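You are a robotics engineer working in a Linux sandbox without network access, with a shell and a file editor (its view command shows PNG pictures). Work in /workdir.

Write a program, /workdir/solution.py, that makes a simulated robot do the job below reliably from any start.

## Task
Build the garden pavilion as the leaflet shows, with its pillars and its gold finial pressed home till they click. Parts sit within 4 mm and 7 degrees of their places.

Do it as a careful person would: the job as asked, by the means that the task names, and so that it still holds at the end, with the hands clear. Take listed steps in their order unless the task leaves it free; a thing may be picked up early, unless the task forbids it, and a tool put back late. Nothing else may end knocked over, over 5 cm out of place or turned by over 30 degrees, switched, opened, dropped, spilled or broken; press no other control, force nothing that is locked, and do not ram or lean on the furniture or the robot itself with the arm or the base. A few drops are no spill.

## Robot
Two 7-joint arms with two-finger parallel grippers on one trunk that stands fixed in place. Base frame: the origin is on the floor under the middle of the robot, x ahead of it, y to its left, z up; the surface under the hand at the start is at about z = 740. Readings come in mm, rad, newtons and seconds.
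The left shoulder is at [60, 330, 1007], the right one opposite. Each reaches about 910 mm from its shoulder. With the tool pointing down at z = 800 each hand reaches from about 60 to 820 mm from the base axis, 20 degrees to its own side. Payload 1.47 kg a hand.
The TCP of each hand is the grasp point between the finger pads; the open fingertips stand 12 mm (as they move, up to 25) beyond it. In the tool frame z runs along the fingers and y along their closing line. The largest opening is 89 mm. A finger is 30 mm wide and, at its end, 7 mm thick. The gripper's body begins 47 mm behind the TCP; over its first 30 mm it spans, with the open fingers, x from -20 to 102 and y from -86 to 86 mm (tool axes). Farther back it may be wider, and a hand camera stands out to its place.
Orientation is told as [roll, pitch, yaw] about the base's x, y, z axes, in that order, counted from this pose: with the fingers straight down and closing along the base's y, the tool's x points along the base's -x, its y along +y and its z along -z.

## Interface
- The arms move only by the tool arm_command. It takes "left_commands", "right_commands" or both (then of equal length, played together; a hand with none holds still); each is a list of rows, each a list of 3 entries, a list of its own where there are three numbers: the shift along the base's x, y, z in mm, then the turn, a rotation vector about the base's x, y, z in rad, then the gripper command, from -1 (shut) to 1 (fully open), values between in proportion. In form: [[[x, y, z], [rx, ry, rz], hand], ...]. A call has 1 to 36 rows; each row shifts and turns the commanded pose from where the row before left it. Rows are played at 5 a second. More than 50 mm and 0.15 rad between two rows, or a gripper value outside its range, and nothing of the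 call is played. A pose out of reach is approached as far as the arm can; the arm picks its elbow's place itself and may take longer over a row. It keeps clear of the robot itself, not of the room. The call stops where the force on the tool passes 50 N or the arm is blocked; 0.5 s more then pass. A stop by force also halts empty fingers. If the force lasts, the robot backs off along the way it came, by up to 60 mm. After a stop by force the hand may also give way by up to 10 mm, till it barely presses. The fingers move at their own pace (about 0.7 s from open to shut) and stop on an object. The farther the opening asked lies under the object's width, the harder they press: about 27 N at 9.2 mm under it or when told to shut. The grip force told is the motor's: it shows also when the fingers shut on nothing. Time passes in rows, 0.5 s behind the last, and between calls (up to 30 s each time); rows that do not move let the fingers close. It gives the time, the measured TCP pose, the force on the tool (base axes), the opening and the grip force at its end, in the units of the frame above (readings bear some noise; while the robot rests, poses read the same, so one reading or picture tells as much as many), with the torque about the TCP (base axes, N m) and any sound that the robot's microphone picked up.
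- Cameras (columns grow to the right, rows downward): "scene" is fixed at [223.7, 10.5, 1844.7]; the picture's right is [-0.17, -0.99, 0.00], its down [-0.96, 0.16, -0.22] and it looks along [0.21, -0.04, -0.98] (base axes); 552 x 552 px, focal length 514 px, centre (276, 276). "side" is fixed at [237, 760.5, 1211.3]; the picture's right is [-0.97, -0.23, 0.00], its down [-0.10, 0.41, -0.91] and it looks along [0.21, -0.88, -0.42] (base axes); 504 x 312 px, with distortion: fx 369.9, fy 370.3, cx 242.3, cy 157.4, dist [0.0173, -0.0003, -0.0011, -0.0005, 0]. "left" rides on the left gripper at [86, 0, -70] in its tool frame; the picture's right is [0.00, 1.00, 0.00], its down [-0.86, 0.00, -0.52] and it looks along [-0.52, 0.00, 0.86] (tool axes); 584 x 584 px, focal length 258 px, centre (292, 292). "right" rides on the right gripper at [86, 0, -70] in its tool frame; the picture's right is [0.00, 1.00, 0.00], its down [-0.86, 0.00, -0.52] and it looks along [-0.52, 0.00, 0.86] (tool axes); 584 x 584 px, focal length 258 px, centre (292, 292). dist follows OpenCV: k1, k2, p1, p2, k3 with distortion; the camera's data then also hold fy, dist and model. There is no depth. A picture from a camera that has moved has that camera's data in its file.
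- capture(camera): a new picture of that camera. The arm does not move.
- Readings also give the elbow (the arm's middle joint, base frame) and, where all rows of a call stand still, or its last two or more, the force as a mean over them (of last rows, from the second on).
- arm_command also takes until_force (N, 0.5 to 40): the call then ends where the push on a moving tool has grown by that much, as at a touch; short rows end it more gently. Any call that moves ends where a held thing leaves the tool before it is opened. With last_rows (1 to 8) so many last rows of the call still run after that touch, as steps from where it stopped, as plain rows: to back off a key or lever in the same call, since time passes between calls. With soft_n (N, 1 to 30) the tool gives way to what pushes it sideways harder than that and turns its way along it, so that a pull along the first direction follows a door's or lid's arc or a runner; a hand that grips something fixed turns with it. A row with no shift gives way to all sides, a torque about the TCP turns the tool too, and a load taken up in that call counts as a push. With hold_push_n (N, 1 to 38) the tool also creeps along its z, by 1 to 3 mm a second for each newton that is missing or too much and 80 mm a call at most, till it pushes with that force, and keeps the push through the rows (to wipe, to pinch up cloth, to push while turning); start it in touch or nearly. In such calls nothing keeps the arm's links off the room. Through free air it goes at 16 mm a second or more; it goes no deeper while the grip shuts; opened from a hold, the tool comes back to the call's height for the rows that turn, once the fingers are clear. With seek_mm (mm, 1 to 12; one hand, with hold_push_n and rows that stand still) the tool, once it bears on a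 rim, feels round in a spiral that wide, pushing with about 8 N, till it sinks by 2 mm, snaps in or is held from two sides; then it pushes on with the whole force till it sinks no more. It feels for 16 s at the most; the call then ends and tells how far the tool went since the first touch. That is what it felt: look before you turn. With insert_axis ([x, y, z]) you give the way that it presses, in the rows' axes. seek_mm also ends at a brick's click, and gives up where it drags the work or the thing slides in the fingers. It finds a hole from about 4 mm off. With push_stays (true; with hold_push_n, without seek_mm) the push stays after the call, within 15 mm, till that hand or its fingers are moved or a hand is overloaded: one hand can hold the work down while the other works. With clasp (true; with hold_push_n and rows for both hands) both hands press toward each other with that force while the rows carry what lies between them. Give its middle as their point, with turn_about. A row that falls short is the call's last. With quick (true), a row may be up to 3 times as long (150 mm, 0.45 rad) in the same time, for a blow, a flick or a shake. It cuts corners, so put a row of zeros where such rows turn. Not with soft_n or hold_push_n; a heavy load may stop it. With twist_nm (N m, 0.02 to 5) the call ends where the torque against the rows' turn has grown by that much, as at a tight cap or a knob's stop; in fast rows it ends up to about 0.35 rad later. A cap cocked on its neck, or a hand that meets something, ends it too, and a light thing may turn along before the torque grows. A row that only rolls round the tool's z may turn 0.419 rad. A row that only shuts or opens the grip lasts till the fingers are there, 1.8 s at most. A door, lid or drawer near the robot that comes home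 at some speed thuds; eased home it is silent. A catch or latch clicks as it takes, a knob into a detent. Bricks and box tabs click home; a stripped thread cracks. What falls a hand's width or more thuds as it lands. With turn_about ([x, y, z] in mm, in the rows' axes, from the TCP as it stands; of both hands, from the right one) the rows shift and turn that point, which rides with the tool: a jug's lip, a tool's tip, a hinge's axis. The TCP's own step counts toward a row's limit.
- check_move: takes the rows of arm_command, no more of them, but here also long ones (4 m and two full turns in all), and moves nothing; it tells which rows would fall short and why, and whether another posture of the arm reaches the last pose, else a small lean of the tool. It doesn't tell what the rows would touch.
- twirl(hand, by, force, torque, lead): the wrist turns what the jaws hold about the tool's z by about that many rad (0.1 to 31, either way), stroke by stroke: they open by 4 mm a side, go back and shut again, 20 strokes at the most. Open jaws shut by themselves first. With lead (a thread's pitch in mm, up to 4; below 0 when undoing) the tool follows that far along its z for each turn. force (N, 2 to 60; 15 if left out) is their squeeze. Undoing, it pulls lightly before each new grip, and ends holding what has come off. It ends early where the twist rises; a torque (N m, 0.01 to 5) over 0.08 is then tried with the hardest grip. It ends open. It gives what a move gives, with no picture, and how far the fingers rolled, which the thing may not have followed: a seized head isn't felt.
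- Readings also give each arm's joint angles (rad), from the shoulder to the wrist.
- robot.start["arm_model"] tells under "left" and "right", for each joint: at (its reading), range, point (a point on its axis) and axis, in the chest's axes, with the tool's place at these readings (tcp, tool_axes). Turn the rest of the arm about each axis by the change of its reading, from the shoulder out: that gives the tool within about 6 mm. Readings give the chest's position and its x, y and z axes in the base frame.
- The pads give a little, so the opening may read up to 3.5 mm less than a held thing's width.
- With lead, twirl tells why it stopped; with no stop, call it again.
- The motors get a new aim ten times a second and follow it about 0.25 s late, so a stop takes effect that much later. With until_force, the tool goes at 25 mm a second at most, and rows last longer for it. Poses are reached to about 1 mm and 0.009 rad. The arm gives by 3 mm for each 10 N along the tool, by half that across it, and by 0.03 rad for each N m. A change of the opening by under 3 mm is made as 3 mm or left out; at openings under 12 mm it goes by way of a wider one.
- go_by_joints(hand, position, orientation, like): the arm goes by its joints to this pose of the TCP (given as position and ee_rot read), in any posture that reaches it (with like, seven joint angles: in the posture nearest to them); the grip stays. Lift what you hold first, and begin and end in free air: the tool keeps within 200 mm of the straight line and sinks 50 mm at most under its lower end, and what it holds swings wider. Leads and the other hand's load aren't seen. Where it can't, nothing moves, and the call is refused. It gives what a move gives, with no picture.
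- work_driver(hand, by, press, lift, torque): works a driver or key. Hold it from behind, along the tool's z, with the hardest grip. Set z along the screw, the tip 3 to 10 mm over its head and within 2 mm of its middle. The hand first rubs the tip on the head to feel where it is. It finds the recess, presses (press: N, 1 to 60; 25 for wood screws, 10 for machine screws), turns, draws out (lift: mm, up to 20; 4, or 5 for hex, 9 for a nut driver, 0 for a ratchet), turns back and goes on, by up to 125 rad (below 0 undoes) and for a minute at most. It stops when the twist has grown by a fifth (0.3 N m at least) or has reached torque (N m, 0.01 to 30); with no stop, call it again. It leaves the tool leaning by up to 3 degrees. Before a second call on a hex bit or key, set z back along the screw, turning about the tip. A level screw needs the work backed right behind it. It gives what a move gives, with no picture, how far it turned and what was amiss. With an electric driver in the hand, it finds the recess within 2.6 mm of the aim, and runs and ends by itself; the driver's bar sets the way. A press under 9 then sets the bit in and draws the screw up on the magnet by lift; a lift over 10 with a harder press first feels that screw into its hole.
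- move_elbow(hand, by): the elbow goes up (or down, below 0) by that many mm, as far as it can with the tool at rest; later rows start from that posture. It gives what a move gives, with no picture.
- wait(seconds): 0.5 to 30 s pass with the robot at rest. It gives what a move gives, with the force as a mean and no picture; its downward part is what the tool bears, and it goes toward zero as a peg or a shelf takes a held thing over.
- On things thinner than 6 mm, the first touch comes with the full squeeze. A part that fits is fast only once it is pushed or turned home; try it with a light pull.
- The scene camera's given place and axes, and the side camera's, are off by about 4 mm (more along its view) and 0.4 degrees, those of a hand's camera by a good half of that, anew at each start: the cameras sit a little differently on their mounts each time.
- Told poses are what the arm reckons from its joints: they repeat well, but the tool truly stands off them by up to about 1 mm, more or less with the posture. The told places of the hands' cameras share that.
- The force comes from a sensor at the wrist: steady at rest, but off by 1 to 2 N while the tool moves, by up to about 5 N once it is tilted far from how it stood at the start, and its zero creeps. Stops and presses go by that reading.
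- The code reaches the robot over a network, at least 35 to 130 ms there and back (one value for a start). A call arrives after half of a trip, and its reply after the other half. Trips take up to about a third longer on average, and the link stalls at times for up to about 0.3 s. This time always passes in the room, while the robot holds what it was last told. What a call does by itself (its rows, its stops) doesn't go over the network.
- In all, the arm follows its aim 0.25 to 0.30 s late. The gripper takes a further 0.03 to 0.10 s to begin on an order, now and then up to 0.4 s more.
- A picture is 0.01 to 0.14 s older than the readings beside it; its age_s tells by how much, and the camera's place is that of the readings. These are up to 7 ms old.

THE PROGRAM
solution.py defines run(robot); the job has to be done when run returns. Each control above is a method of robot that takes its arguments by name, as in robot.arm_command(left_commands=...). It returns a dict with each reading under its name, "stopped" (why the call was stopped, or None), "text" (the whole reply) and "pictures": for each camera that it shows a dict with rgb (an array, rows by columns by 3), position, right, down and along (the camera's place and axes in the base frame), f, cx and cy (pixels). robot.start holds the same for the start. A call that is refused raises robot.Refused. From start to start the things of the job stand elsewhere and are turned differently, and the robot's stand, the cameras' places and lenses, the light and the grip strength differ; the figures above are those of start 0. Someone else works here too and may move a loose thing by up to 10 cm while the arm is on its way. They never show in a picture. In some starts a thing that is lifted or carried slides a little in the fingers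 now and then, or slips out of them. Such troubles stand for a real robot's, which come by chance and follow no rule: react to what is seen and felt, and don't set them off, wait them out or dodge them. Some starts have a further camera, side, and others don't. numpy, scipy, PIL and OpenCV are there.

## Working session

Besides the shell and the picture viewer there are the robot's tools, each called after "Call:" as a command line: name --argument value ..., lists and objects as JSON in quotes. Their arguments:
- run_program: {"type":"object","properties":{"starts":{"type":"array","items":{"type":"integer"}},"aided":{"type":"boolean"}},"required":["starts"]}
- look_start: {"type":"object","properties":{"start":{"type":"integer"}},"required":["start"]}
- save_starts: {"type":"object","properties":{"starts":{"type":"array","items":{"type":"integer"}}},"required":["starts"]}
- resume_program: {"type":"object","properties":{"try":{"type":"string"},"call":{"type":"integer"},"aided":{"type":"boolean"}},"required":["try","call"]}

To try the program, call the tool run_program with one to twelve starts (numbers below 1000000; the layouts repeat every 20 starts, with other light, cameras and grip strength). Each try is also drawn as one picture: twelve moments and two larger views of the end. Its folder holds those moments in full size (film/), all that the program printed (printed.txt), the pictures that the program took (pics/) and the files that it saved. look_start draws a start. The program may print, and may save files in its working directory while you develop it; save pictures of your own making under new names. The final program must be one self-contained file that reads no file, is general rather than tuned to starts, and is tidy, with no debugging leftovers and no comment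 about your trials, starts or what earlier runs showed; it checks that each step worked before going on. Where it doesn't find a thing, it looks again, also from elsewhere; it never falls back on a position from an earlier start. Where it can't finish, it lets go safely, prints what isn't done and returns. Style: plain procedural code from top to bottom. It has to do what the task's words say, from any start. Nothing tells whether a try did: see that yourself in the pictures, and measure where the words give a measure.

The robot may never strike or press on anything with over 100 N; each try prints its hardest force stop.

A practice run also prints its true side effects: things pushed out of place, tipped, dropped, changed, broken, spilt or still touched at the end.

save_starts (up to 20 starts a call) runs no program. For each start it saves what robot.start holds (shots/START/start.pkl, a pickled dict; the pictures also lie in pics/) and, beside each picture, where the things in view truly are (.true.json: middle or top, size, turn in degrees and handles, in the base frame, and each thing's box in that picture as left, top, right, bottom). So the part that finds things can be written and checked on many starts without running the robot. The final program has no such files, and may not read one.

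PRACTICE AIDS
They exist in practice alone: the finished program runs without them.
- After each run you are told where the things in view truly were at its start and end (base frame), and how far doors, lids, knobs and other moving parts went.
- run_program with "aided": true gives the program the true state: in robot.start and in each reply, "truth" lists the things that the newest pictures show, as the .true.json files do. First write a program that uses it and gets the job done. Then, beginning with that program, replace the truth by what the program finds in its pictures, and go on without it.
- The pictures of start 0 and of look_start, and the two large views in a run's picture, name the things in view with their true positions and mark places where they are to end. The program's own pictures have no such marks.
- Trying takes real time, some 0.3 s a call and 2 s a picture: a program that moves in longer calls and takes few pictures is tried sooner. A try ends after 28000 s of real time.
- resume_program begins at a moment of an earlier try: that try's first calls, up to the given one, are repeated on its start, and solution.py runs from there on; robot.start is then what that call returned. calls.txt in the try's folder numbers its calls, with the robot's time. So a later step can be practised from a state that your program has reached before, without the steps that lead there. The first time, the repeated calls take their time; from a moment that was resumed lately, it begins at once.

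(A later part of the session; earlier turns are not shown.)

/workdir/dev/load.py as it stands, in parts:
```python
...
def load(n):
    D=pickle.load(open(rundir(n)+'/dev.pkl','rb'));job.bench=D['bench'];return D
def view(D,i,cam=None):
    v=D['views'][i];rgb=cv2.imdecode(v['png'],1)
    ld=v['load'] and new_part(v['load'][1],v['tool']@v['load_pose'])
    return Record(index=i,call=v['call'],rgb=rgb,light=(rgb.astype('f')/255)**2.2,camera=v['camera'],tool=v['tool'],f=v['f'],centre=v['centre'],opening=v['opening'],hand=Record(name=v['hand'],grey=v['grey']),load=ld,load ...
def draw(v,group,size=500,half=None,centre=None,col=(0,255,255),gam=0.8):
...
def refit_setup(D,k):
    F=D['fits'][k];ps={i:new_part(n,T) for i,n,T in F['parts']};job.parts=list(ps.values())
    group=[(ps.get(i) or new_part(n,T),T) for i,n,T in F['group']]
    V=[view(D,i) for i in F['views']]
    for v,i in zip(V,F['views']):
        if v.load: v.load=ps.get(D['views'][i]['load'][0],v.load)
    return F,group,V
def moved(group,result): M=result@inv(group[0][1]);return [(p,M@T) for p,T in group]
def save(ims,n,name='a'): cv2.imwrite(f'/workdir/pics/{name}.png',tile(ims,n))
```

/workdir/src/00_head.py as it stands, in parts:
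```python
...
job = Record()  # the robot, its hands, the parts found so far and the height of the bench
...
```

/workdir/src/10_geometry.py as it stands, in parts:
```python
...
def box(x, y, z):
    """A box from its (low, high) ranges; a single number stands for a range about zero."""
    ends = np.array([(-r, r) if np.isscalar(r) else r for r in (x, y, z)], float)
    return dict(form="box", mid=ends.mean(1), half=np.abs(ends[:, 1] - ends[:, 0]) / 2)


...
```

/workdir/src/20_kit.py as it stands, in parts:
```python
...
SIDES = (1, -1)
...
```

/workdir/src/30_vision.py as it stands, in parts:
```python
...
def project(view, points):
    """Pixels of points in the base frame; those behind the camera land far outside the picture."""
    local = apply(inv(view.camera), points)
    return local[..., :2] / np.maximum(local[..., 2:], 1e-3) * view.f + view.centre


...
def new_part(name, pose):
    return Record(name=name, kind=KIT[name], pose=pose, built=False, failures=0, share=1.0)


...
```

```bash
cd /workdir && for s in 2 5 7 8; do ls runs/013_start$s | tr '\n' ' '; tail -2 runs/013_start$s/log.txt | cut -c1-200; tail -1 runs/013_start$s/calls.txt; done; grep -E "^\[(37[5-9]|380|44[3-8])\]" runs/013_start3/log.txt | sed -E 's/ +/ /g' | cut -c1-200; W=170 ./lg 13.10 269 300 all | grep -v building
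```

```text
log.txt pics printed.txt solution.py state [299] ===== railing left 1.118 -0.0
[300]     . l 2  t 545.6 [ 508.8 -119.2  955.9] err [ 0.  -0.2  0.1] [-0. -1.  0.] F [-0.2 -0.6 -0.2] w 14.8 j [ 0.9  0.5 -0.1  1.4 -0.   1.1  0.7]  
log.txt pics printed.txt solution.py state [183]     . r 0 sag -5 side 4 t 269.1 [558.4  81.  887.3] err [-0.8 -0.5  0.2] [-4.  3. -1.] F [0.8 0.1 0.2] w 24.8 j [ 0.3  0.6  0.5  1.7 -0.4  0.8  0.3]  
[184]     . r 2  t 277.1 [560.1  81.9 881.3] err [ 0.9  0.4 -0.5] [ 7. -2. -2.] F [ 1.2 -0.1  0.4] w 24.8 j [ 0.3  0.6  0.5  1.7 -0.4  0.7  0.4]  
log.txt pics printed.txt solution.py state [315]     . l 4  t 532.8 [430.2 279.2 850.1] err [ 0.7 -0.  -0. ] [-2. -0. -3.] F [-0.1  0.1 -0.1] w 14.8 j [ 0.1 -0.1  0.   2.6  0.   0.7  0.1]  
[316] pick look railing 0.693 1.0 [507.47 279.37 746.15] [-0.04  0.09  0.27] 0.397
log.txt pics printed.txt solution.py state [178]     . l 2  t 272.6 [568.  295.8 846.3] err [ 0.1 -0.1  0.1] [0. 0. 0.] F [-0.2  0.1 -0.3] w 14.8 j [ 0.   0.3  0.   2.1 -0.   0.8 -0.4]  
[179]   load 0.57 [-0.02 -0.33  0.28  0.34 -0.15  0.  ] wide 0.566 [-0.36 -0.34  0.6   0.35  0.07  0.  ] 
[375] building 0.787 [ 0.13 -0.18 -0.14] [-1.83 -1.01 0.41] 1449
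[375] PLACED railing 0.76 [ 0.07 -49.64 23.65] [ 0.37 -0.03 -0.35] [0.01 0.01 0.18]
[375] ===== capital left 0.16 -0.0
[376] . l 2 t 696.2 [388. 38.3 963.7] err [ 0.2 1. -0.2] [1. 1. 1.] F [ 0.5 -0.7 -0.2] w 30.8 j [ 0.7 -0.1 0. 2.2 0. 1.1 -0.7] 
[377] . l 0 sag 0 side 9 t 698.0 [307. 157.3 947.3] err [ 0.1 0. -0.1] [-3. 1. -1.] F [ 0.7 -0.7 -0.1] w 30.8 j [ 0.9 -0.6 -0.2 2.6 -0.1 1.1 -0.1] 
[378] . l 0 sag 0 side 7 t 699.8 [225.7 276.4 930.6] err [-0.1 0.1 -0.5] [-2. 1. 2.] F [ 0.4 -0.7 -0.2] w 30.8 j [ 0.3 -1.2 0. 2.9 0. 1.4 0. ] 
[379] . l 5 t 702.5 [225.9 276.5 833.7] err [0.1 0.2 0.2] [-1. 3. 0.] F [ 0.4 -0.6 -0.3] w 30.8 j [ 1.1 -1.5 -1. 3.1 -1. 1.5 0.8] 
[380] pick look capital 1.0 0.388 [300.54 254.8 746.24] [-0.21 0.02 -0.06] 0.219
[380] TROUBLE the capital is no longer where it was
[380] ===== capital left 0.164 -0.0
[443] found capital 0.97 [300.37 202.57 746.23] 0
[443] found capital 0.947 [300.52 254.44 746.28] 0
[443] ===== capital left 0.151 -0.0
[444] . l 2 t 810.2 [288.9 255.3 942.6] err [0.2 0. 0.2] [-0. 1. 3.] F [ 0.4 -0.6 -0.3] w 30.8 j [ 0.3 -0.8 0. 2.8 0. 1.2 2.1] 
[445] . l 0 sag 0 side 6 t 812.7 [260.7 248.6 887.8] err [-0. 0.4 -0.2] [-1. 2. 2.] F [ 0.2 -0.4 -0.4] w 30.8 j [ 0. -0.9 0.4 3. 0.3 1.1 0.7] 
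[446] REFUSED it found no way there; nothing moved
[447] . l 10 t 816.0 [232.3 240.4 833.4] err [-0.3 -0.7 0. ] [ 3. 1. -6.] F [ 0. -0.8 -0.3] w 30.8 j [ 0.4 -0.9 0.2 3.1 0.2 0.9 -0.2] 
[448] pick look capital 1.0 0.397 [300.07 202.72 746.01] [-0.3 0.15 -0.22] 0.046
[448] TROUBLE the capital is no longer where it was
[448] ===== capital left 0.152 -0.0
[269] PLACED pillar 0.846 [-50.1 -50.36 23.79] [-0.37 0.08 -0.21] [-0.02 -0.1 -0.]
[269] ===== railing left 0.357 -0.0
[270] . l 2 t 479.1 [273.2 -16.5 932.2] err [-0.1 0.1 -0.3] [-0. -2. 1.] F [0.3 -0.4 0.7] w 14.9 
[271] . l 0 sag 0 side 7 t 481.2 [301.1 123.4 891.] err [-0.4 -0.3 0.2] [-5. 1. -0.] F [0.3 -0.6 0.6] w 14.9 
[272] . l 0 sag 0 side 8 t 482.9 [329.4 263.6 849.8] err [-0.3 -0.3 0.3] [-2. -2. -3.] F [0.4 -0.3 0.5] w 14.9 
[273] pick look railing 0.879 1.0 [406.94 264.36 745.3] [-0.82 0.05 0.1] 0.463
[274] . l 0 sag 0 side 15 t 485.5 [407.4 264.2 829.4] err [0.5 -0.4 0.4] [-2. -4. 2.] F [0.4 -0.8 0.4] w 14.9 
[275] pick look railing 0.99 1.0 [407. 263.59 745.62] [0.05 -0.76 0.32] 0.508
[276] . l 5 {'until_force': 4} t 487.9 [406.3 263.8 817.3] err [-0.5 0.1 0.] [-2. -2. -8.] F [0.2 -0.4 0.5] w 14.9 
[277] . l 8 {'until_force': 4} t 490.4 [406.6 263.8 789.8] err [-0.2 0.1 -0.] [-2. 5. 1.] F [0.1 -0.4 0.6] w 14.9 
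[278] . l 2 t 492.0 [406.7 263.8 789.9] err [0.1 0. 0.1] [0. 0. 0.] F [0.3 -0.8 0.5] w 4.9 
[279] load 0.918 [-0.22 -0.01 0.11 0.17 0.2 -0.24] wide 0.919 [-0.35 -0.01 0.29 0.18 0.15 -0.24] 
[280] . l 6 t 494.6 [407.6 263.7 806.6] err [0.4 0. 0.3] [-2. -1. 1.] F [0.4 -0.6 0.1] w 4.9 
[281] . l 9 t 497.2 [407.8 263.4 951.1] err [0.2 -0.3 -0.3] [2. 0. 1.] F [0.3 -0.7 0.] w 4.9 
[282] . l 0 sag 0 side 8 t 498.7 [369.8 114.3 960.5] err [-0.4 -0.9 -0.] [6. -2. -4.] F [0.3 -0.4 0.4] w 4.9 
[283] . l 0 sag 0 side 8 t 501.0 [333.4 -32.7 970.2] err [0.6 0.5 0.5] [-2. -1. 4.] F [0.5 -0.6 0.3] w 4.9 
[284] . l 0 sag 0 side 8 t 502.5 [295.6 -181.1 978.1] err [0.2 0.6 -0.7] [3. -2. -4.] F [0.8 -0.5 0.3] w 4.9 
[285] load 0.442 [0.1 0.05 0.07 -0.67 0.04 -0.26] wide 0.6 [0.33 0.14 -2.61 -0.7 -3.45 -0.4] 
[286] . l 0 sag 0 side 2 t 505.2 [371.5 -177.8 951.1] err [-0.6 -0.2 -0.2] [0. 4. 1.] F [0.4 -0.4 0.4] w 4.9 
[287] load 0.364 [-0.04 -0.26 -0.02 -0.31 0.02 0.17] wide 0.839 [0.94 -0.08 9.16 -0.39 3.01 -0.04] SLID
[287] line up 48.294 [1.28 0.37] 4.825
[288] . l 11 {'until_force': 4} t 509.9 [373.9 -176.6 914.3] err [0.7 0.8 0.8] [2. -11. -4.] F [0.2 -0.5 0.6] w 4.9 
[289] load 0.766 [0.03 0.29 0.03 -0.18 -0.05 -0.32] wide 0.89 [0.19 0.3 1.35 -0.22 -2.75 -0.3] 
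[289] line up 12.861 [1.3 -0.54] -1.112
[290] . l 3 {'until_force': 4} t 512.1 [372.7 -177.4 910.7] err [-0.2 -0.1 -0.3] [-9. 0. 2.] F [0.5 -0.5 0.6] w 4.9 
[291] load 0.827 [0.02 0.22 0.04 -0.07 -0.07 -0.31] wide 0.921 [-0.04 0.23 1.59 -0.04 -2.89 -0.3] 
[291] line up 9.104 [-0.27 0.5] -0.758
[292] . l 36 {'until_force': 3} t 515.7 [373.3 -178.4 902.] err [0.6 -0.7 37.5] [-1. -2. 1.] F [0.5 -0.6 1.3] w 4.9 STOP 10 changed by as much as was asked; the comma 
[292] lowered [0. 0.] 3 85.303 [0.36 1.31] [0.5 -0.6 1.3]
[293] load 0.689 [0. 0.05 0.02 0.17 -0.02 -0.06] wide 0.92 [-0.8 -0.01 -0.69 0.2 -5.73 0.05] 
[294] . l 4 t 518.0 [372.4 -177.7 909.2] err [-0.7 0.4 -0.3] [-2. -2. 1.] F [0.4 -0.6 0.4] w 4.9 
[295] load 0.813 [-0.01 0.09 0.05 0.44 -0.05 -0.3] wide 0.893 [-0.48 0.07 2.06 0.56 -3.19 -0.3] 
[295] line up 7.811 [0.21 0.54] -0.155
[296] . l 36 {'until_force': 3} t 521.6 [373. -178.3 901.5] err [0.3 -0.5 38.3] [-1. -1. 1.] F [0.4 -0.4 1.5] w 4.9 STOP 10 changed by as much as was asked; the comma 
[296] lowered [-0.8 0.] 3 84.81 [0.56 1.13] [0.4 -0.4 1.5]
[297] load 0.71 [0. 0.06 0.04 0.2 -0.04 -0.09] wide 0.926 [-1.06 0.1 -1.42 0.26 -6.72 -0.15] 
[298] . l 4 t 524.0 [372.6 -177.8 909.7] err [-0.3 0.4 -0.2] [-2. -3. 1.] F [0.1 -0.6 0.5] w 4.9 
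[299] load 0.76 [-0.01 0.06 0.05 0.64 -0.06 -0.29] wide 0.957 [-0.71 0.01 2.33 0.73 -3.38 -0.25] 
[299] line up 7.805 [-1.7 0.6] 0.313
[300] . l 3 {'until_force': 4} t 526.3 [374.6 -177.2 906.3] err [0.4 -0.3 0.3] [5. 1. 1.] F [0.3 -0.5 0.5] w 4.9 tail: cannot open 'runs/013_start2/calls.txt' for reading: No such file or directory
tail: cannot open 'runs/013_start5/calls.txt' for reading: No such file or directory
tail: cannot open 'runs/013_start7/calls.txt' for reading: No such file or directory
tail: cannot open 'runs/013_start8/calls.txt' for reading: No such file or directory
```

```bash
cd /workdir && cat > dev/v.py <<'E'
from dev.load import *
ims=[]
def vi(c): return min(range(len(D['views'])),key=lambda i:abs(D['views'][i]['call']-c))
D=load('13.3')
for c in (378,380):
    k=[k for k,F in enumerate(D['fits']) if F['views'][-1]==vi(c)][-1];F,g,V=refit_setup(D,k);ims.append(draw(V[-1],moved(g,F['result']),400,45))
D=load('13.10')
for c in (278,284,287):
    v=view(D,vi(c));job.parts=[v.load];ims.append(draw(v,[(v.load,v.load.pose)],400,80,(288,290)))
save(ims,3)
E
python3 dev/v.py
```

```text
(no output)
```

View /workdir/pics/a.png

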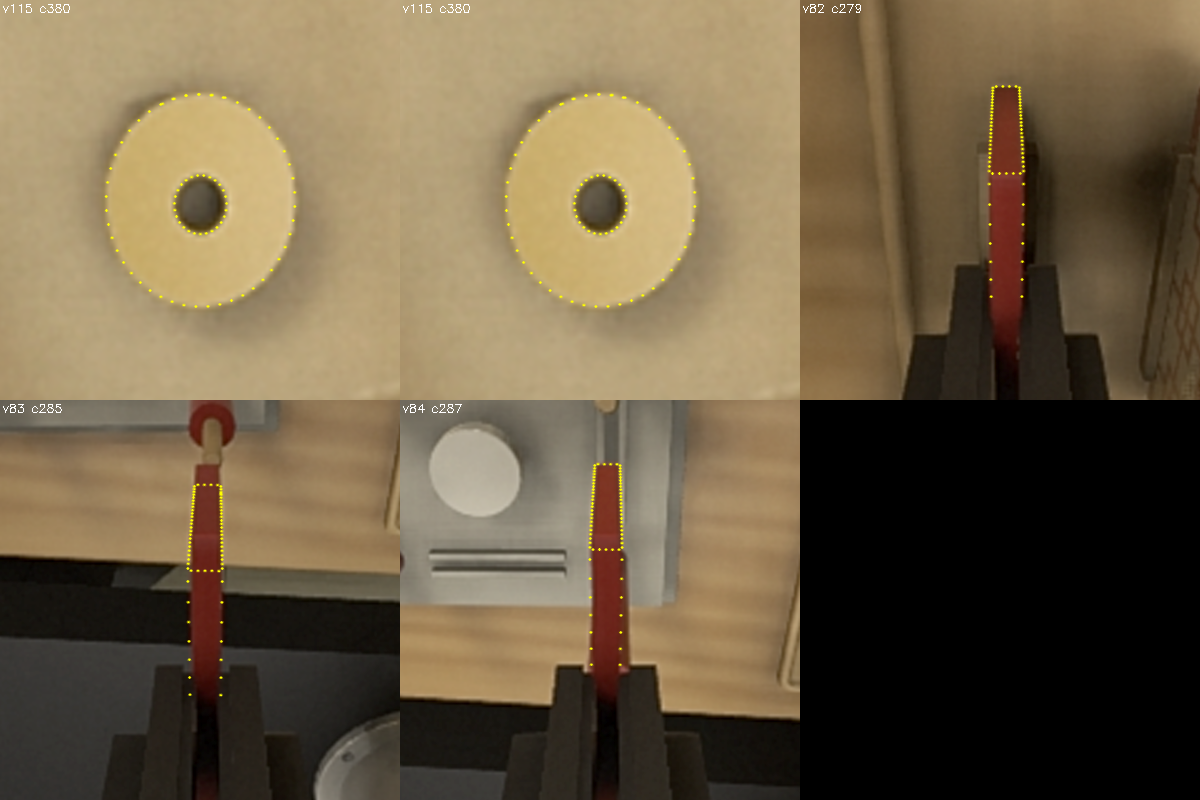

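```bash
cd /workdir && grep -l SLID runs/013*/log.txt; for s in 2 5 7 8; do ./sm 13.$s | grep -E "TROUBLE|SLID|REFUSED"; done; cat > dev/v.py <<'E'
from dev.load import *
import os
ims=[]
for s in range(20):
    f=f'shots/{s}/pics/000_scene.png'
    if os.path.exists(f): ims.append(cv2.resize(cv2.imread(f),(330,330),interpolation=cv2.INTER_AREA))
save(ims[:12],4)
E
python3 dev/v.py
```

```text
runs/013_start10/log.txt
```

View /workdir/pics/a.png

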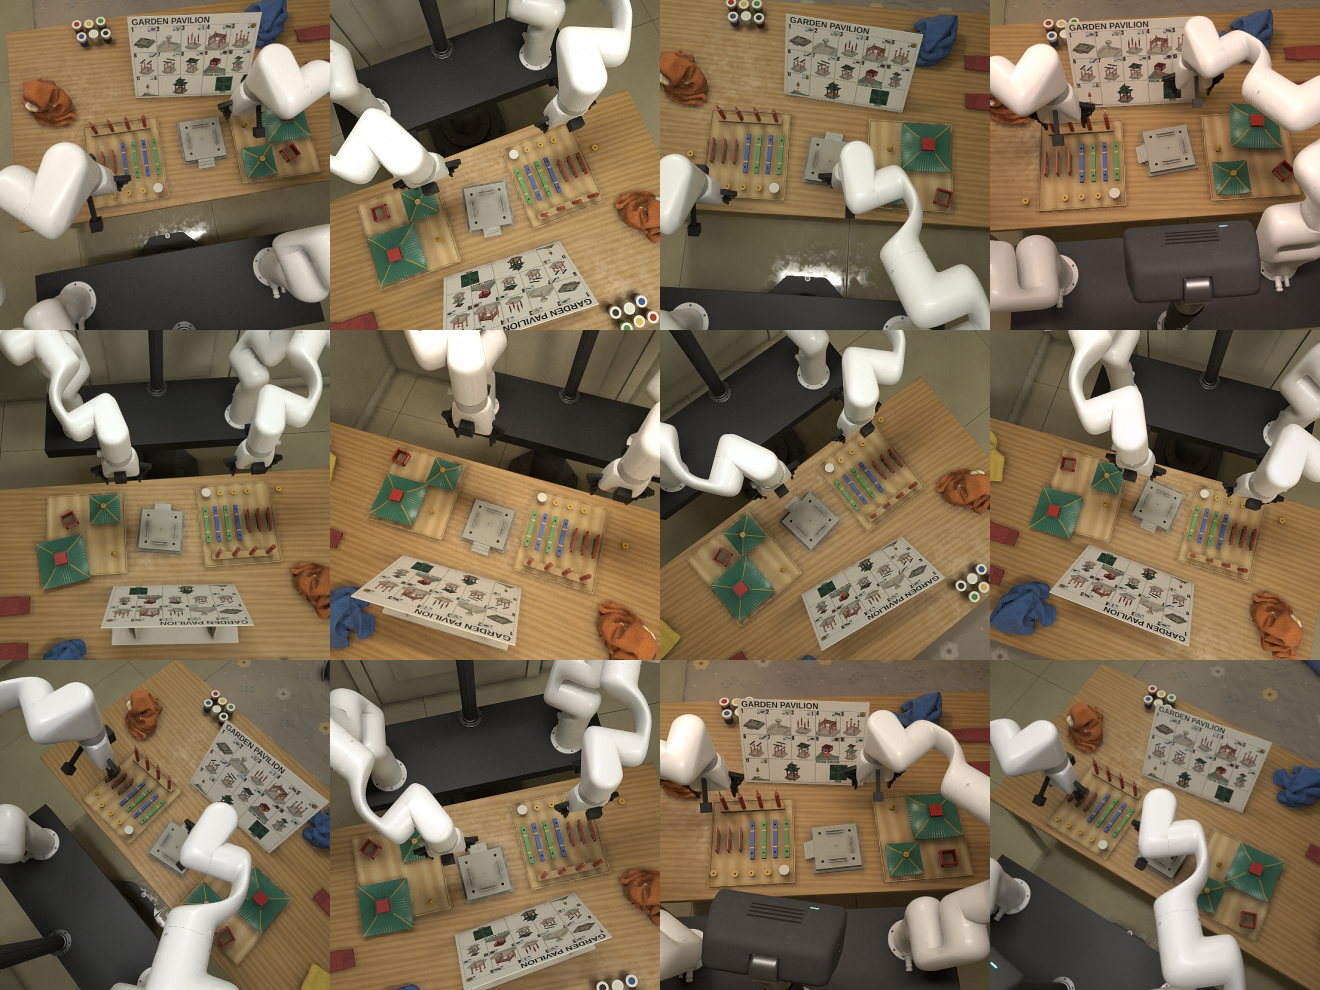

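```bash
cd /workdir && cat > dev/v.py <<'E'
from dev.load import *
D=load('11.6');ims=[]
T=[F['result'] for F in D['fits'] if F['group'][0][1]=='railing' and F['doubt'][0]==.5][1]
C=[]
for i,v in enumerate(D['views']):
    if v['call']>386:
        d=T[:3,3]-v['camera'][:3,3];px=project(Record(**v),T[:3,3])
        if 40<px.min() and px.max()<540 and px[1]<350: C.append((abs(d[1])/norm(d)**2,i,px))
C.sort(key=lambda c:-c[0])
for s,i,px in C[:2]:
    v=view(D,i);p=new_part('railing',T);e=[box(30,(s*3.2,s*6.2),(0,10)) for s in SIDES];p.kind=Record(**{**vars(p.kind),'edges':e,'solids':e});ims.append(draw(v,[(p,T)],600,110,px))
save(ims,2)
E
python3 dev/v.py
```

```text
(no output)
```

View /workdir/pics/a.png

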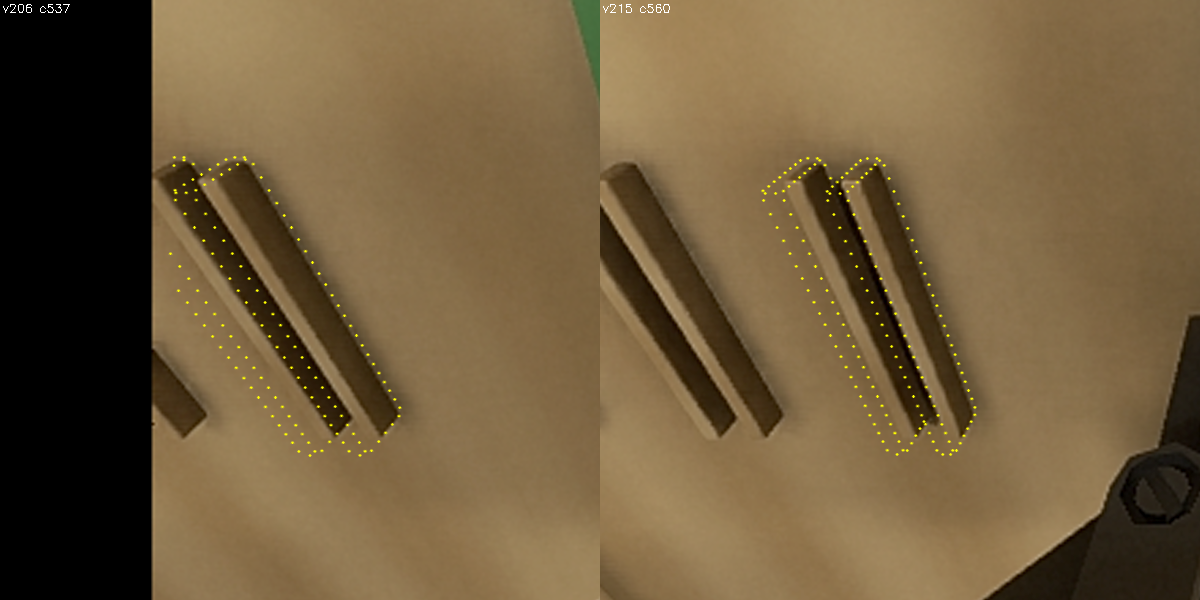

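```bash
cd /workdir && (python3 dev/t_load.py "(6,0)" 13.0 13.3 > /tmp/a.txt &  python3 dev/t_load.py "(2,0)" 13.0 13.3 > /tmp/b.txt; wait;  python3 dev/t_load.py "(0,4)" 13.0 13.3 > /tmp/c.txt); cat /tmp/a.txt; echo; cat /tmp/b.txt; echo; cat /tmp/c.txt
```

```text
MISS 13.0 pillar [230]   load [0.2  0.59 0.33 0.58] [-1.0 [-1.19  1.13 -0.18]
MISS 13.0 pillar [268]   load [0.35 0.45 0.43 0.52] [0.11 [ 0. -6.  0.]
MISS 13.0 capital [529]   load [0.31 0.87 0.91 0.92] [-1.8 [-1.9   2.25 -0.13]
MISS 13.0 capital [531]   load [0.26 0.83 0.89 0.88] [-1.8 [-1.86  2.27 -0.09]
MISS 13.3 pillar [143]   load [0.37 0.51 0.5  0.51] [0.08 [ 0. -6.  0.]
MISS 13.3 pillar [196]   load [0.45 0.51 0.55 0.53] [ 0.0 [ 0.68 -7.41  0.64]
MISS 13.3 pillar [234]   load [0.35 0.46 0.49 0.49] [ 0.1 [ 0. -6.  0.]
MISS 13.3 pillar [236]   load [0.44 0.51 0.58 0.5 ] [-0.0 [ 0.15 -7.91  0.19]
MISS 13.3 capital [463]   load [0.35 0.41 0.36 0.36] [-0.1 [ 0. -6.  0.]
table 4 [-0.09 -0.    0.38  0.92  0.17] [0.09 0.25 0.02 0.01 0.01]
pillar 16 [-0.13  0.07  0.    0.59  0.25] [0.42 3.29 0.22 0.18 0.02]
railing 12 [-0.04  0.33 -0.04  0.96  0.2 ] [0.28 0.55 0.22 0.06 0.05]
capital 14 [-0.15 -0.39  0.1   0.88  0.19] [0.62 1.84 0.12 0.2  0.03]
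blue beam 4 [ 0.15 -0.46 -0.02  0.93  0.27] [0.04 0.17 0.07 0.07 0.01]
green beam 4 [-0.18 -0.52  0.15  0.98  0.31] [0.06 0.41 0.18 0.03 0.03]
large roof 2 [0.08 0.45 0.25 0.86 0.38] [0.06 0.02 0.1  0.   0.13]

MISS 13.0 pillar [230]   load [0.41 0.56 0.57 0.58] [ 0.0 [ 0.28 -2.28  0.28]
MISS 13.3 railing [272]   load [0.54 0.81 0.93 0.98] [ 1.1 [1.27 0.28 0.49]
MISS 13.3 railing [274]   load [0.45 0.76 0.93 0.96] [ 1.1 [1.27 0.22 0.47]
table 4 [ 0.05 -0.16  0.4   0.92  0.17] [0.05 0.2  0.02 0.01 0.  ]
pillar 16 [-0.03 -0.24 -0.07  0.61  0.26] [0.23 0.96 0.2  0.14 0.02]
railing 12 [ 0.12 -0.32  0.04  0.91  0.19] [0.45 0.41 0.25 0.06 0.02]
capital 14 [-0.01 -0.55  0.13  0.9   0.2 ] [0.08 0.42 0.1  0.11 0.07]
blue beam 4 [ 0.15 -0.53  0.1   0.91  0.42] [0.06 0.23 0.02 0.06 0.03]
green beam 4 [-0.14 -0.62  0.21  0.95  0.33] [0.05 0.4  0.16 0.03 0.03]
large roof 2 [0.15 0.37 0.24 0.85 0.32] [0.   0.02 0.04 0.01 0.06]

MISS 13.0 table [79]   load [0.53 0.84 0.91 0.89] [ 0.09 [ 1.   -0.4   1.74]
MISS 13.0 table [81]   load [0.59 0.84 0.89 0.91] [ 0.15 [ 1.07 -0.43  1.78]
MISS 13.0 pillar [122]   load [0.52 0.52 0.72 0.72] [-0.0 [4.31 1.47 3.58]
MISS 13.0 pillar [232]   load [0.29 0.32 0.67 0.67] [-1.9 [-1.11  1.01 -0.27]
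MISS 13.0 pillar [268]   load [0.38 0.38 0.53 0.53] [ 0.0 [ 4.84 -0.16  4.  ]
MISS 13.0 railing [353]   load [0.61 0.61 0.75 0.89] [-0.1 [ 1.62 -0.48  3.91]
MISS 13.0 railing [401]   load [0.56 0.63 0.73 0.81] [-0.1 [ 1.68 -0.02  3.88]
MISS 13.0 capital [433]   load [0.82 0.84 0.92 0.92] [-0.1 [ 0.51 -1.36  3.48]
MISS 13.0 capital [435]   load [0.81 0.84 0.94 0.92] [-0.1 [ 0.53 -1.35  3.47]
MISS 13.0 capital [466]   load [0.8  0.87 0.95 0.95] [ 0.0 [ 0.67 -0.19  3.44]
MISS 13.0 capital [468]   load [0.81 0.91 0.96 0.95] [ 0.1 [ 0.69 -0.22  3.41]
MISS 13.0 capital [493]   load [0.84 0.94 0.94 0.94] [ 0.1 [ 0.66 -0.37  3.38]
MISS 13.0 capital [495]   load [0.84 0.93 0.95 0.96] [ 0.1 [ 0.66 -0.4   3.37]
MISS 13.0 capital [529]   load [0.7  0.84 0.91 0.91] [ 0.0 [0.71 0.09 3.57]
MISS 13.0 capital [531]   load [0.75 0.82 0.88 0.88] [ 0.0 [0.74 0.09 3.53]
MISS 13.0 blue beam [558]   load [0.62 0.71 0.81 0.81] [ 0.0 [0.58 1.09 2.81]
MISS 13.0 blue beam [587]   load [0.74 0.75 0.93 0.93] [-0.0 [0.39 1.82 2.35]
MISS 13.3 table [76]   load [0.59 0.89 0.94 0.94] [ 0.18 [ 1.07 -0.79  1.72]
MISS 13.3 table [78]   load [0.64 0.9  0.92 0.92] [ 0.16 [ 1.01 -0.8   1.57]
MISS 13.3 pillar [143]   load [0.37 0.38 0.59 0.59] [ 0.0 [ 4.83 -0.11  4.  ]
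MISS 13.3 pillar [146]   load [0.37 0.38 0.59 0.58] [ 0.0 [ 4.83 -0.11  4.  ]
MISS 13.3 railing [272]   load [0.74 0.75 0.93 0.98] [ 0.1 [1.93 1.38 3.98]
MISS 13.3 capital [394]   load [0.6  0.69 0.75 0.75] [ 0.0 [ 0.62 -0.51  3.58]
MISS 13.3 capital [396]   load [0.75 0.86 0.89 0.89] [ 0.0 [ 0.63 -0.65  3.48]
MISS 13.3 capital [425]   load [0.48 0.48 0.55 0.55] [-0.0 [ 0.58 -0.93  3.75]
MISS 13.3 capital [427]   load [0.66 0.67 0.75 0.75] [ 0.0 [ 0.64 -1.15  3.58]
MISS 13.3 capital [463]   load [0.57 0.61 0.69 0.7 ] [ 0.0 [ 0.65 -0.73  3.61]
MISS 13.3 capital [465]   load [0.73 0.74 0.81 0.81] [ 0.0 [ 0.67 -0.76  3.48]
table 4 [ 1.04 -0.61  1.73  0.87  0.21] [0.03 0.19 0.08 0.03 0.06]
pillar 16 [-0.16 -0.09 -0.04  0.59  0.33] [2.23 0.5  1.77 0.18 0.07]
railing 12 [0.33 0.11 0.12 0.96 0.24] [0.8  0.56 1.69 0.15 0.07]
capital 14 [ 0.65 -0.58  3.48  0.75  0.2 ] [0.06 0.46 0.1  0.11 0.05]
blue beam 4 [0.28 0.4  1.21 0.86 0.25] [0.17 1.02 1.27 0.15 0.02]
green beam 4 [-0.25 -0.46  0.12  0.97  0.3 ] [0.03 0.4  0.19 0.03 0.03]
large roof 2 [0.14 0.45 0.3  0.87 0.3 ] [0.04 0.05 0.03 0.   0.07]
```

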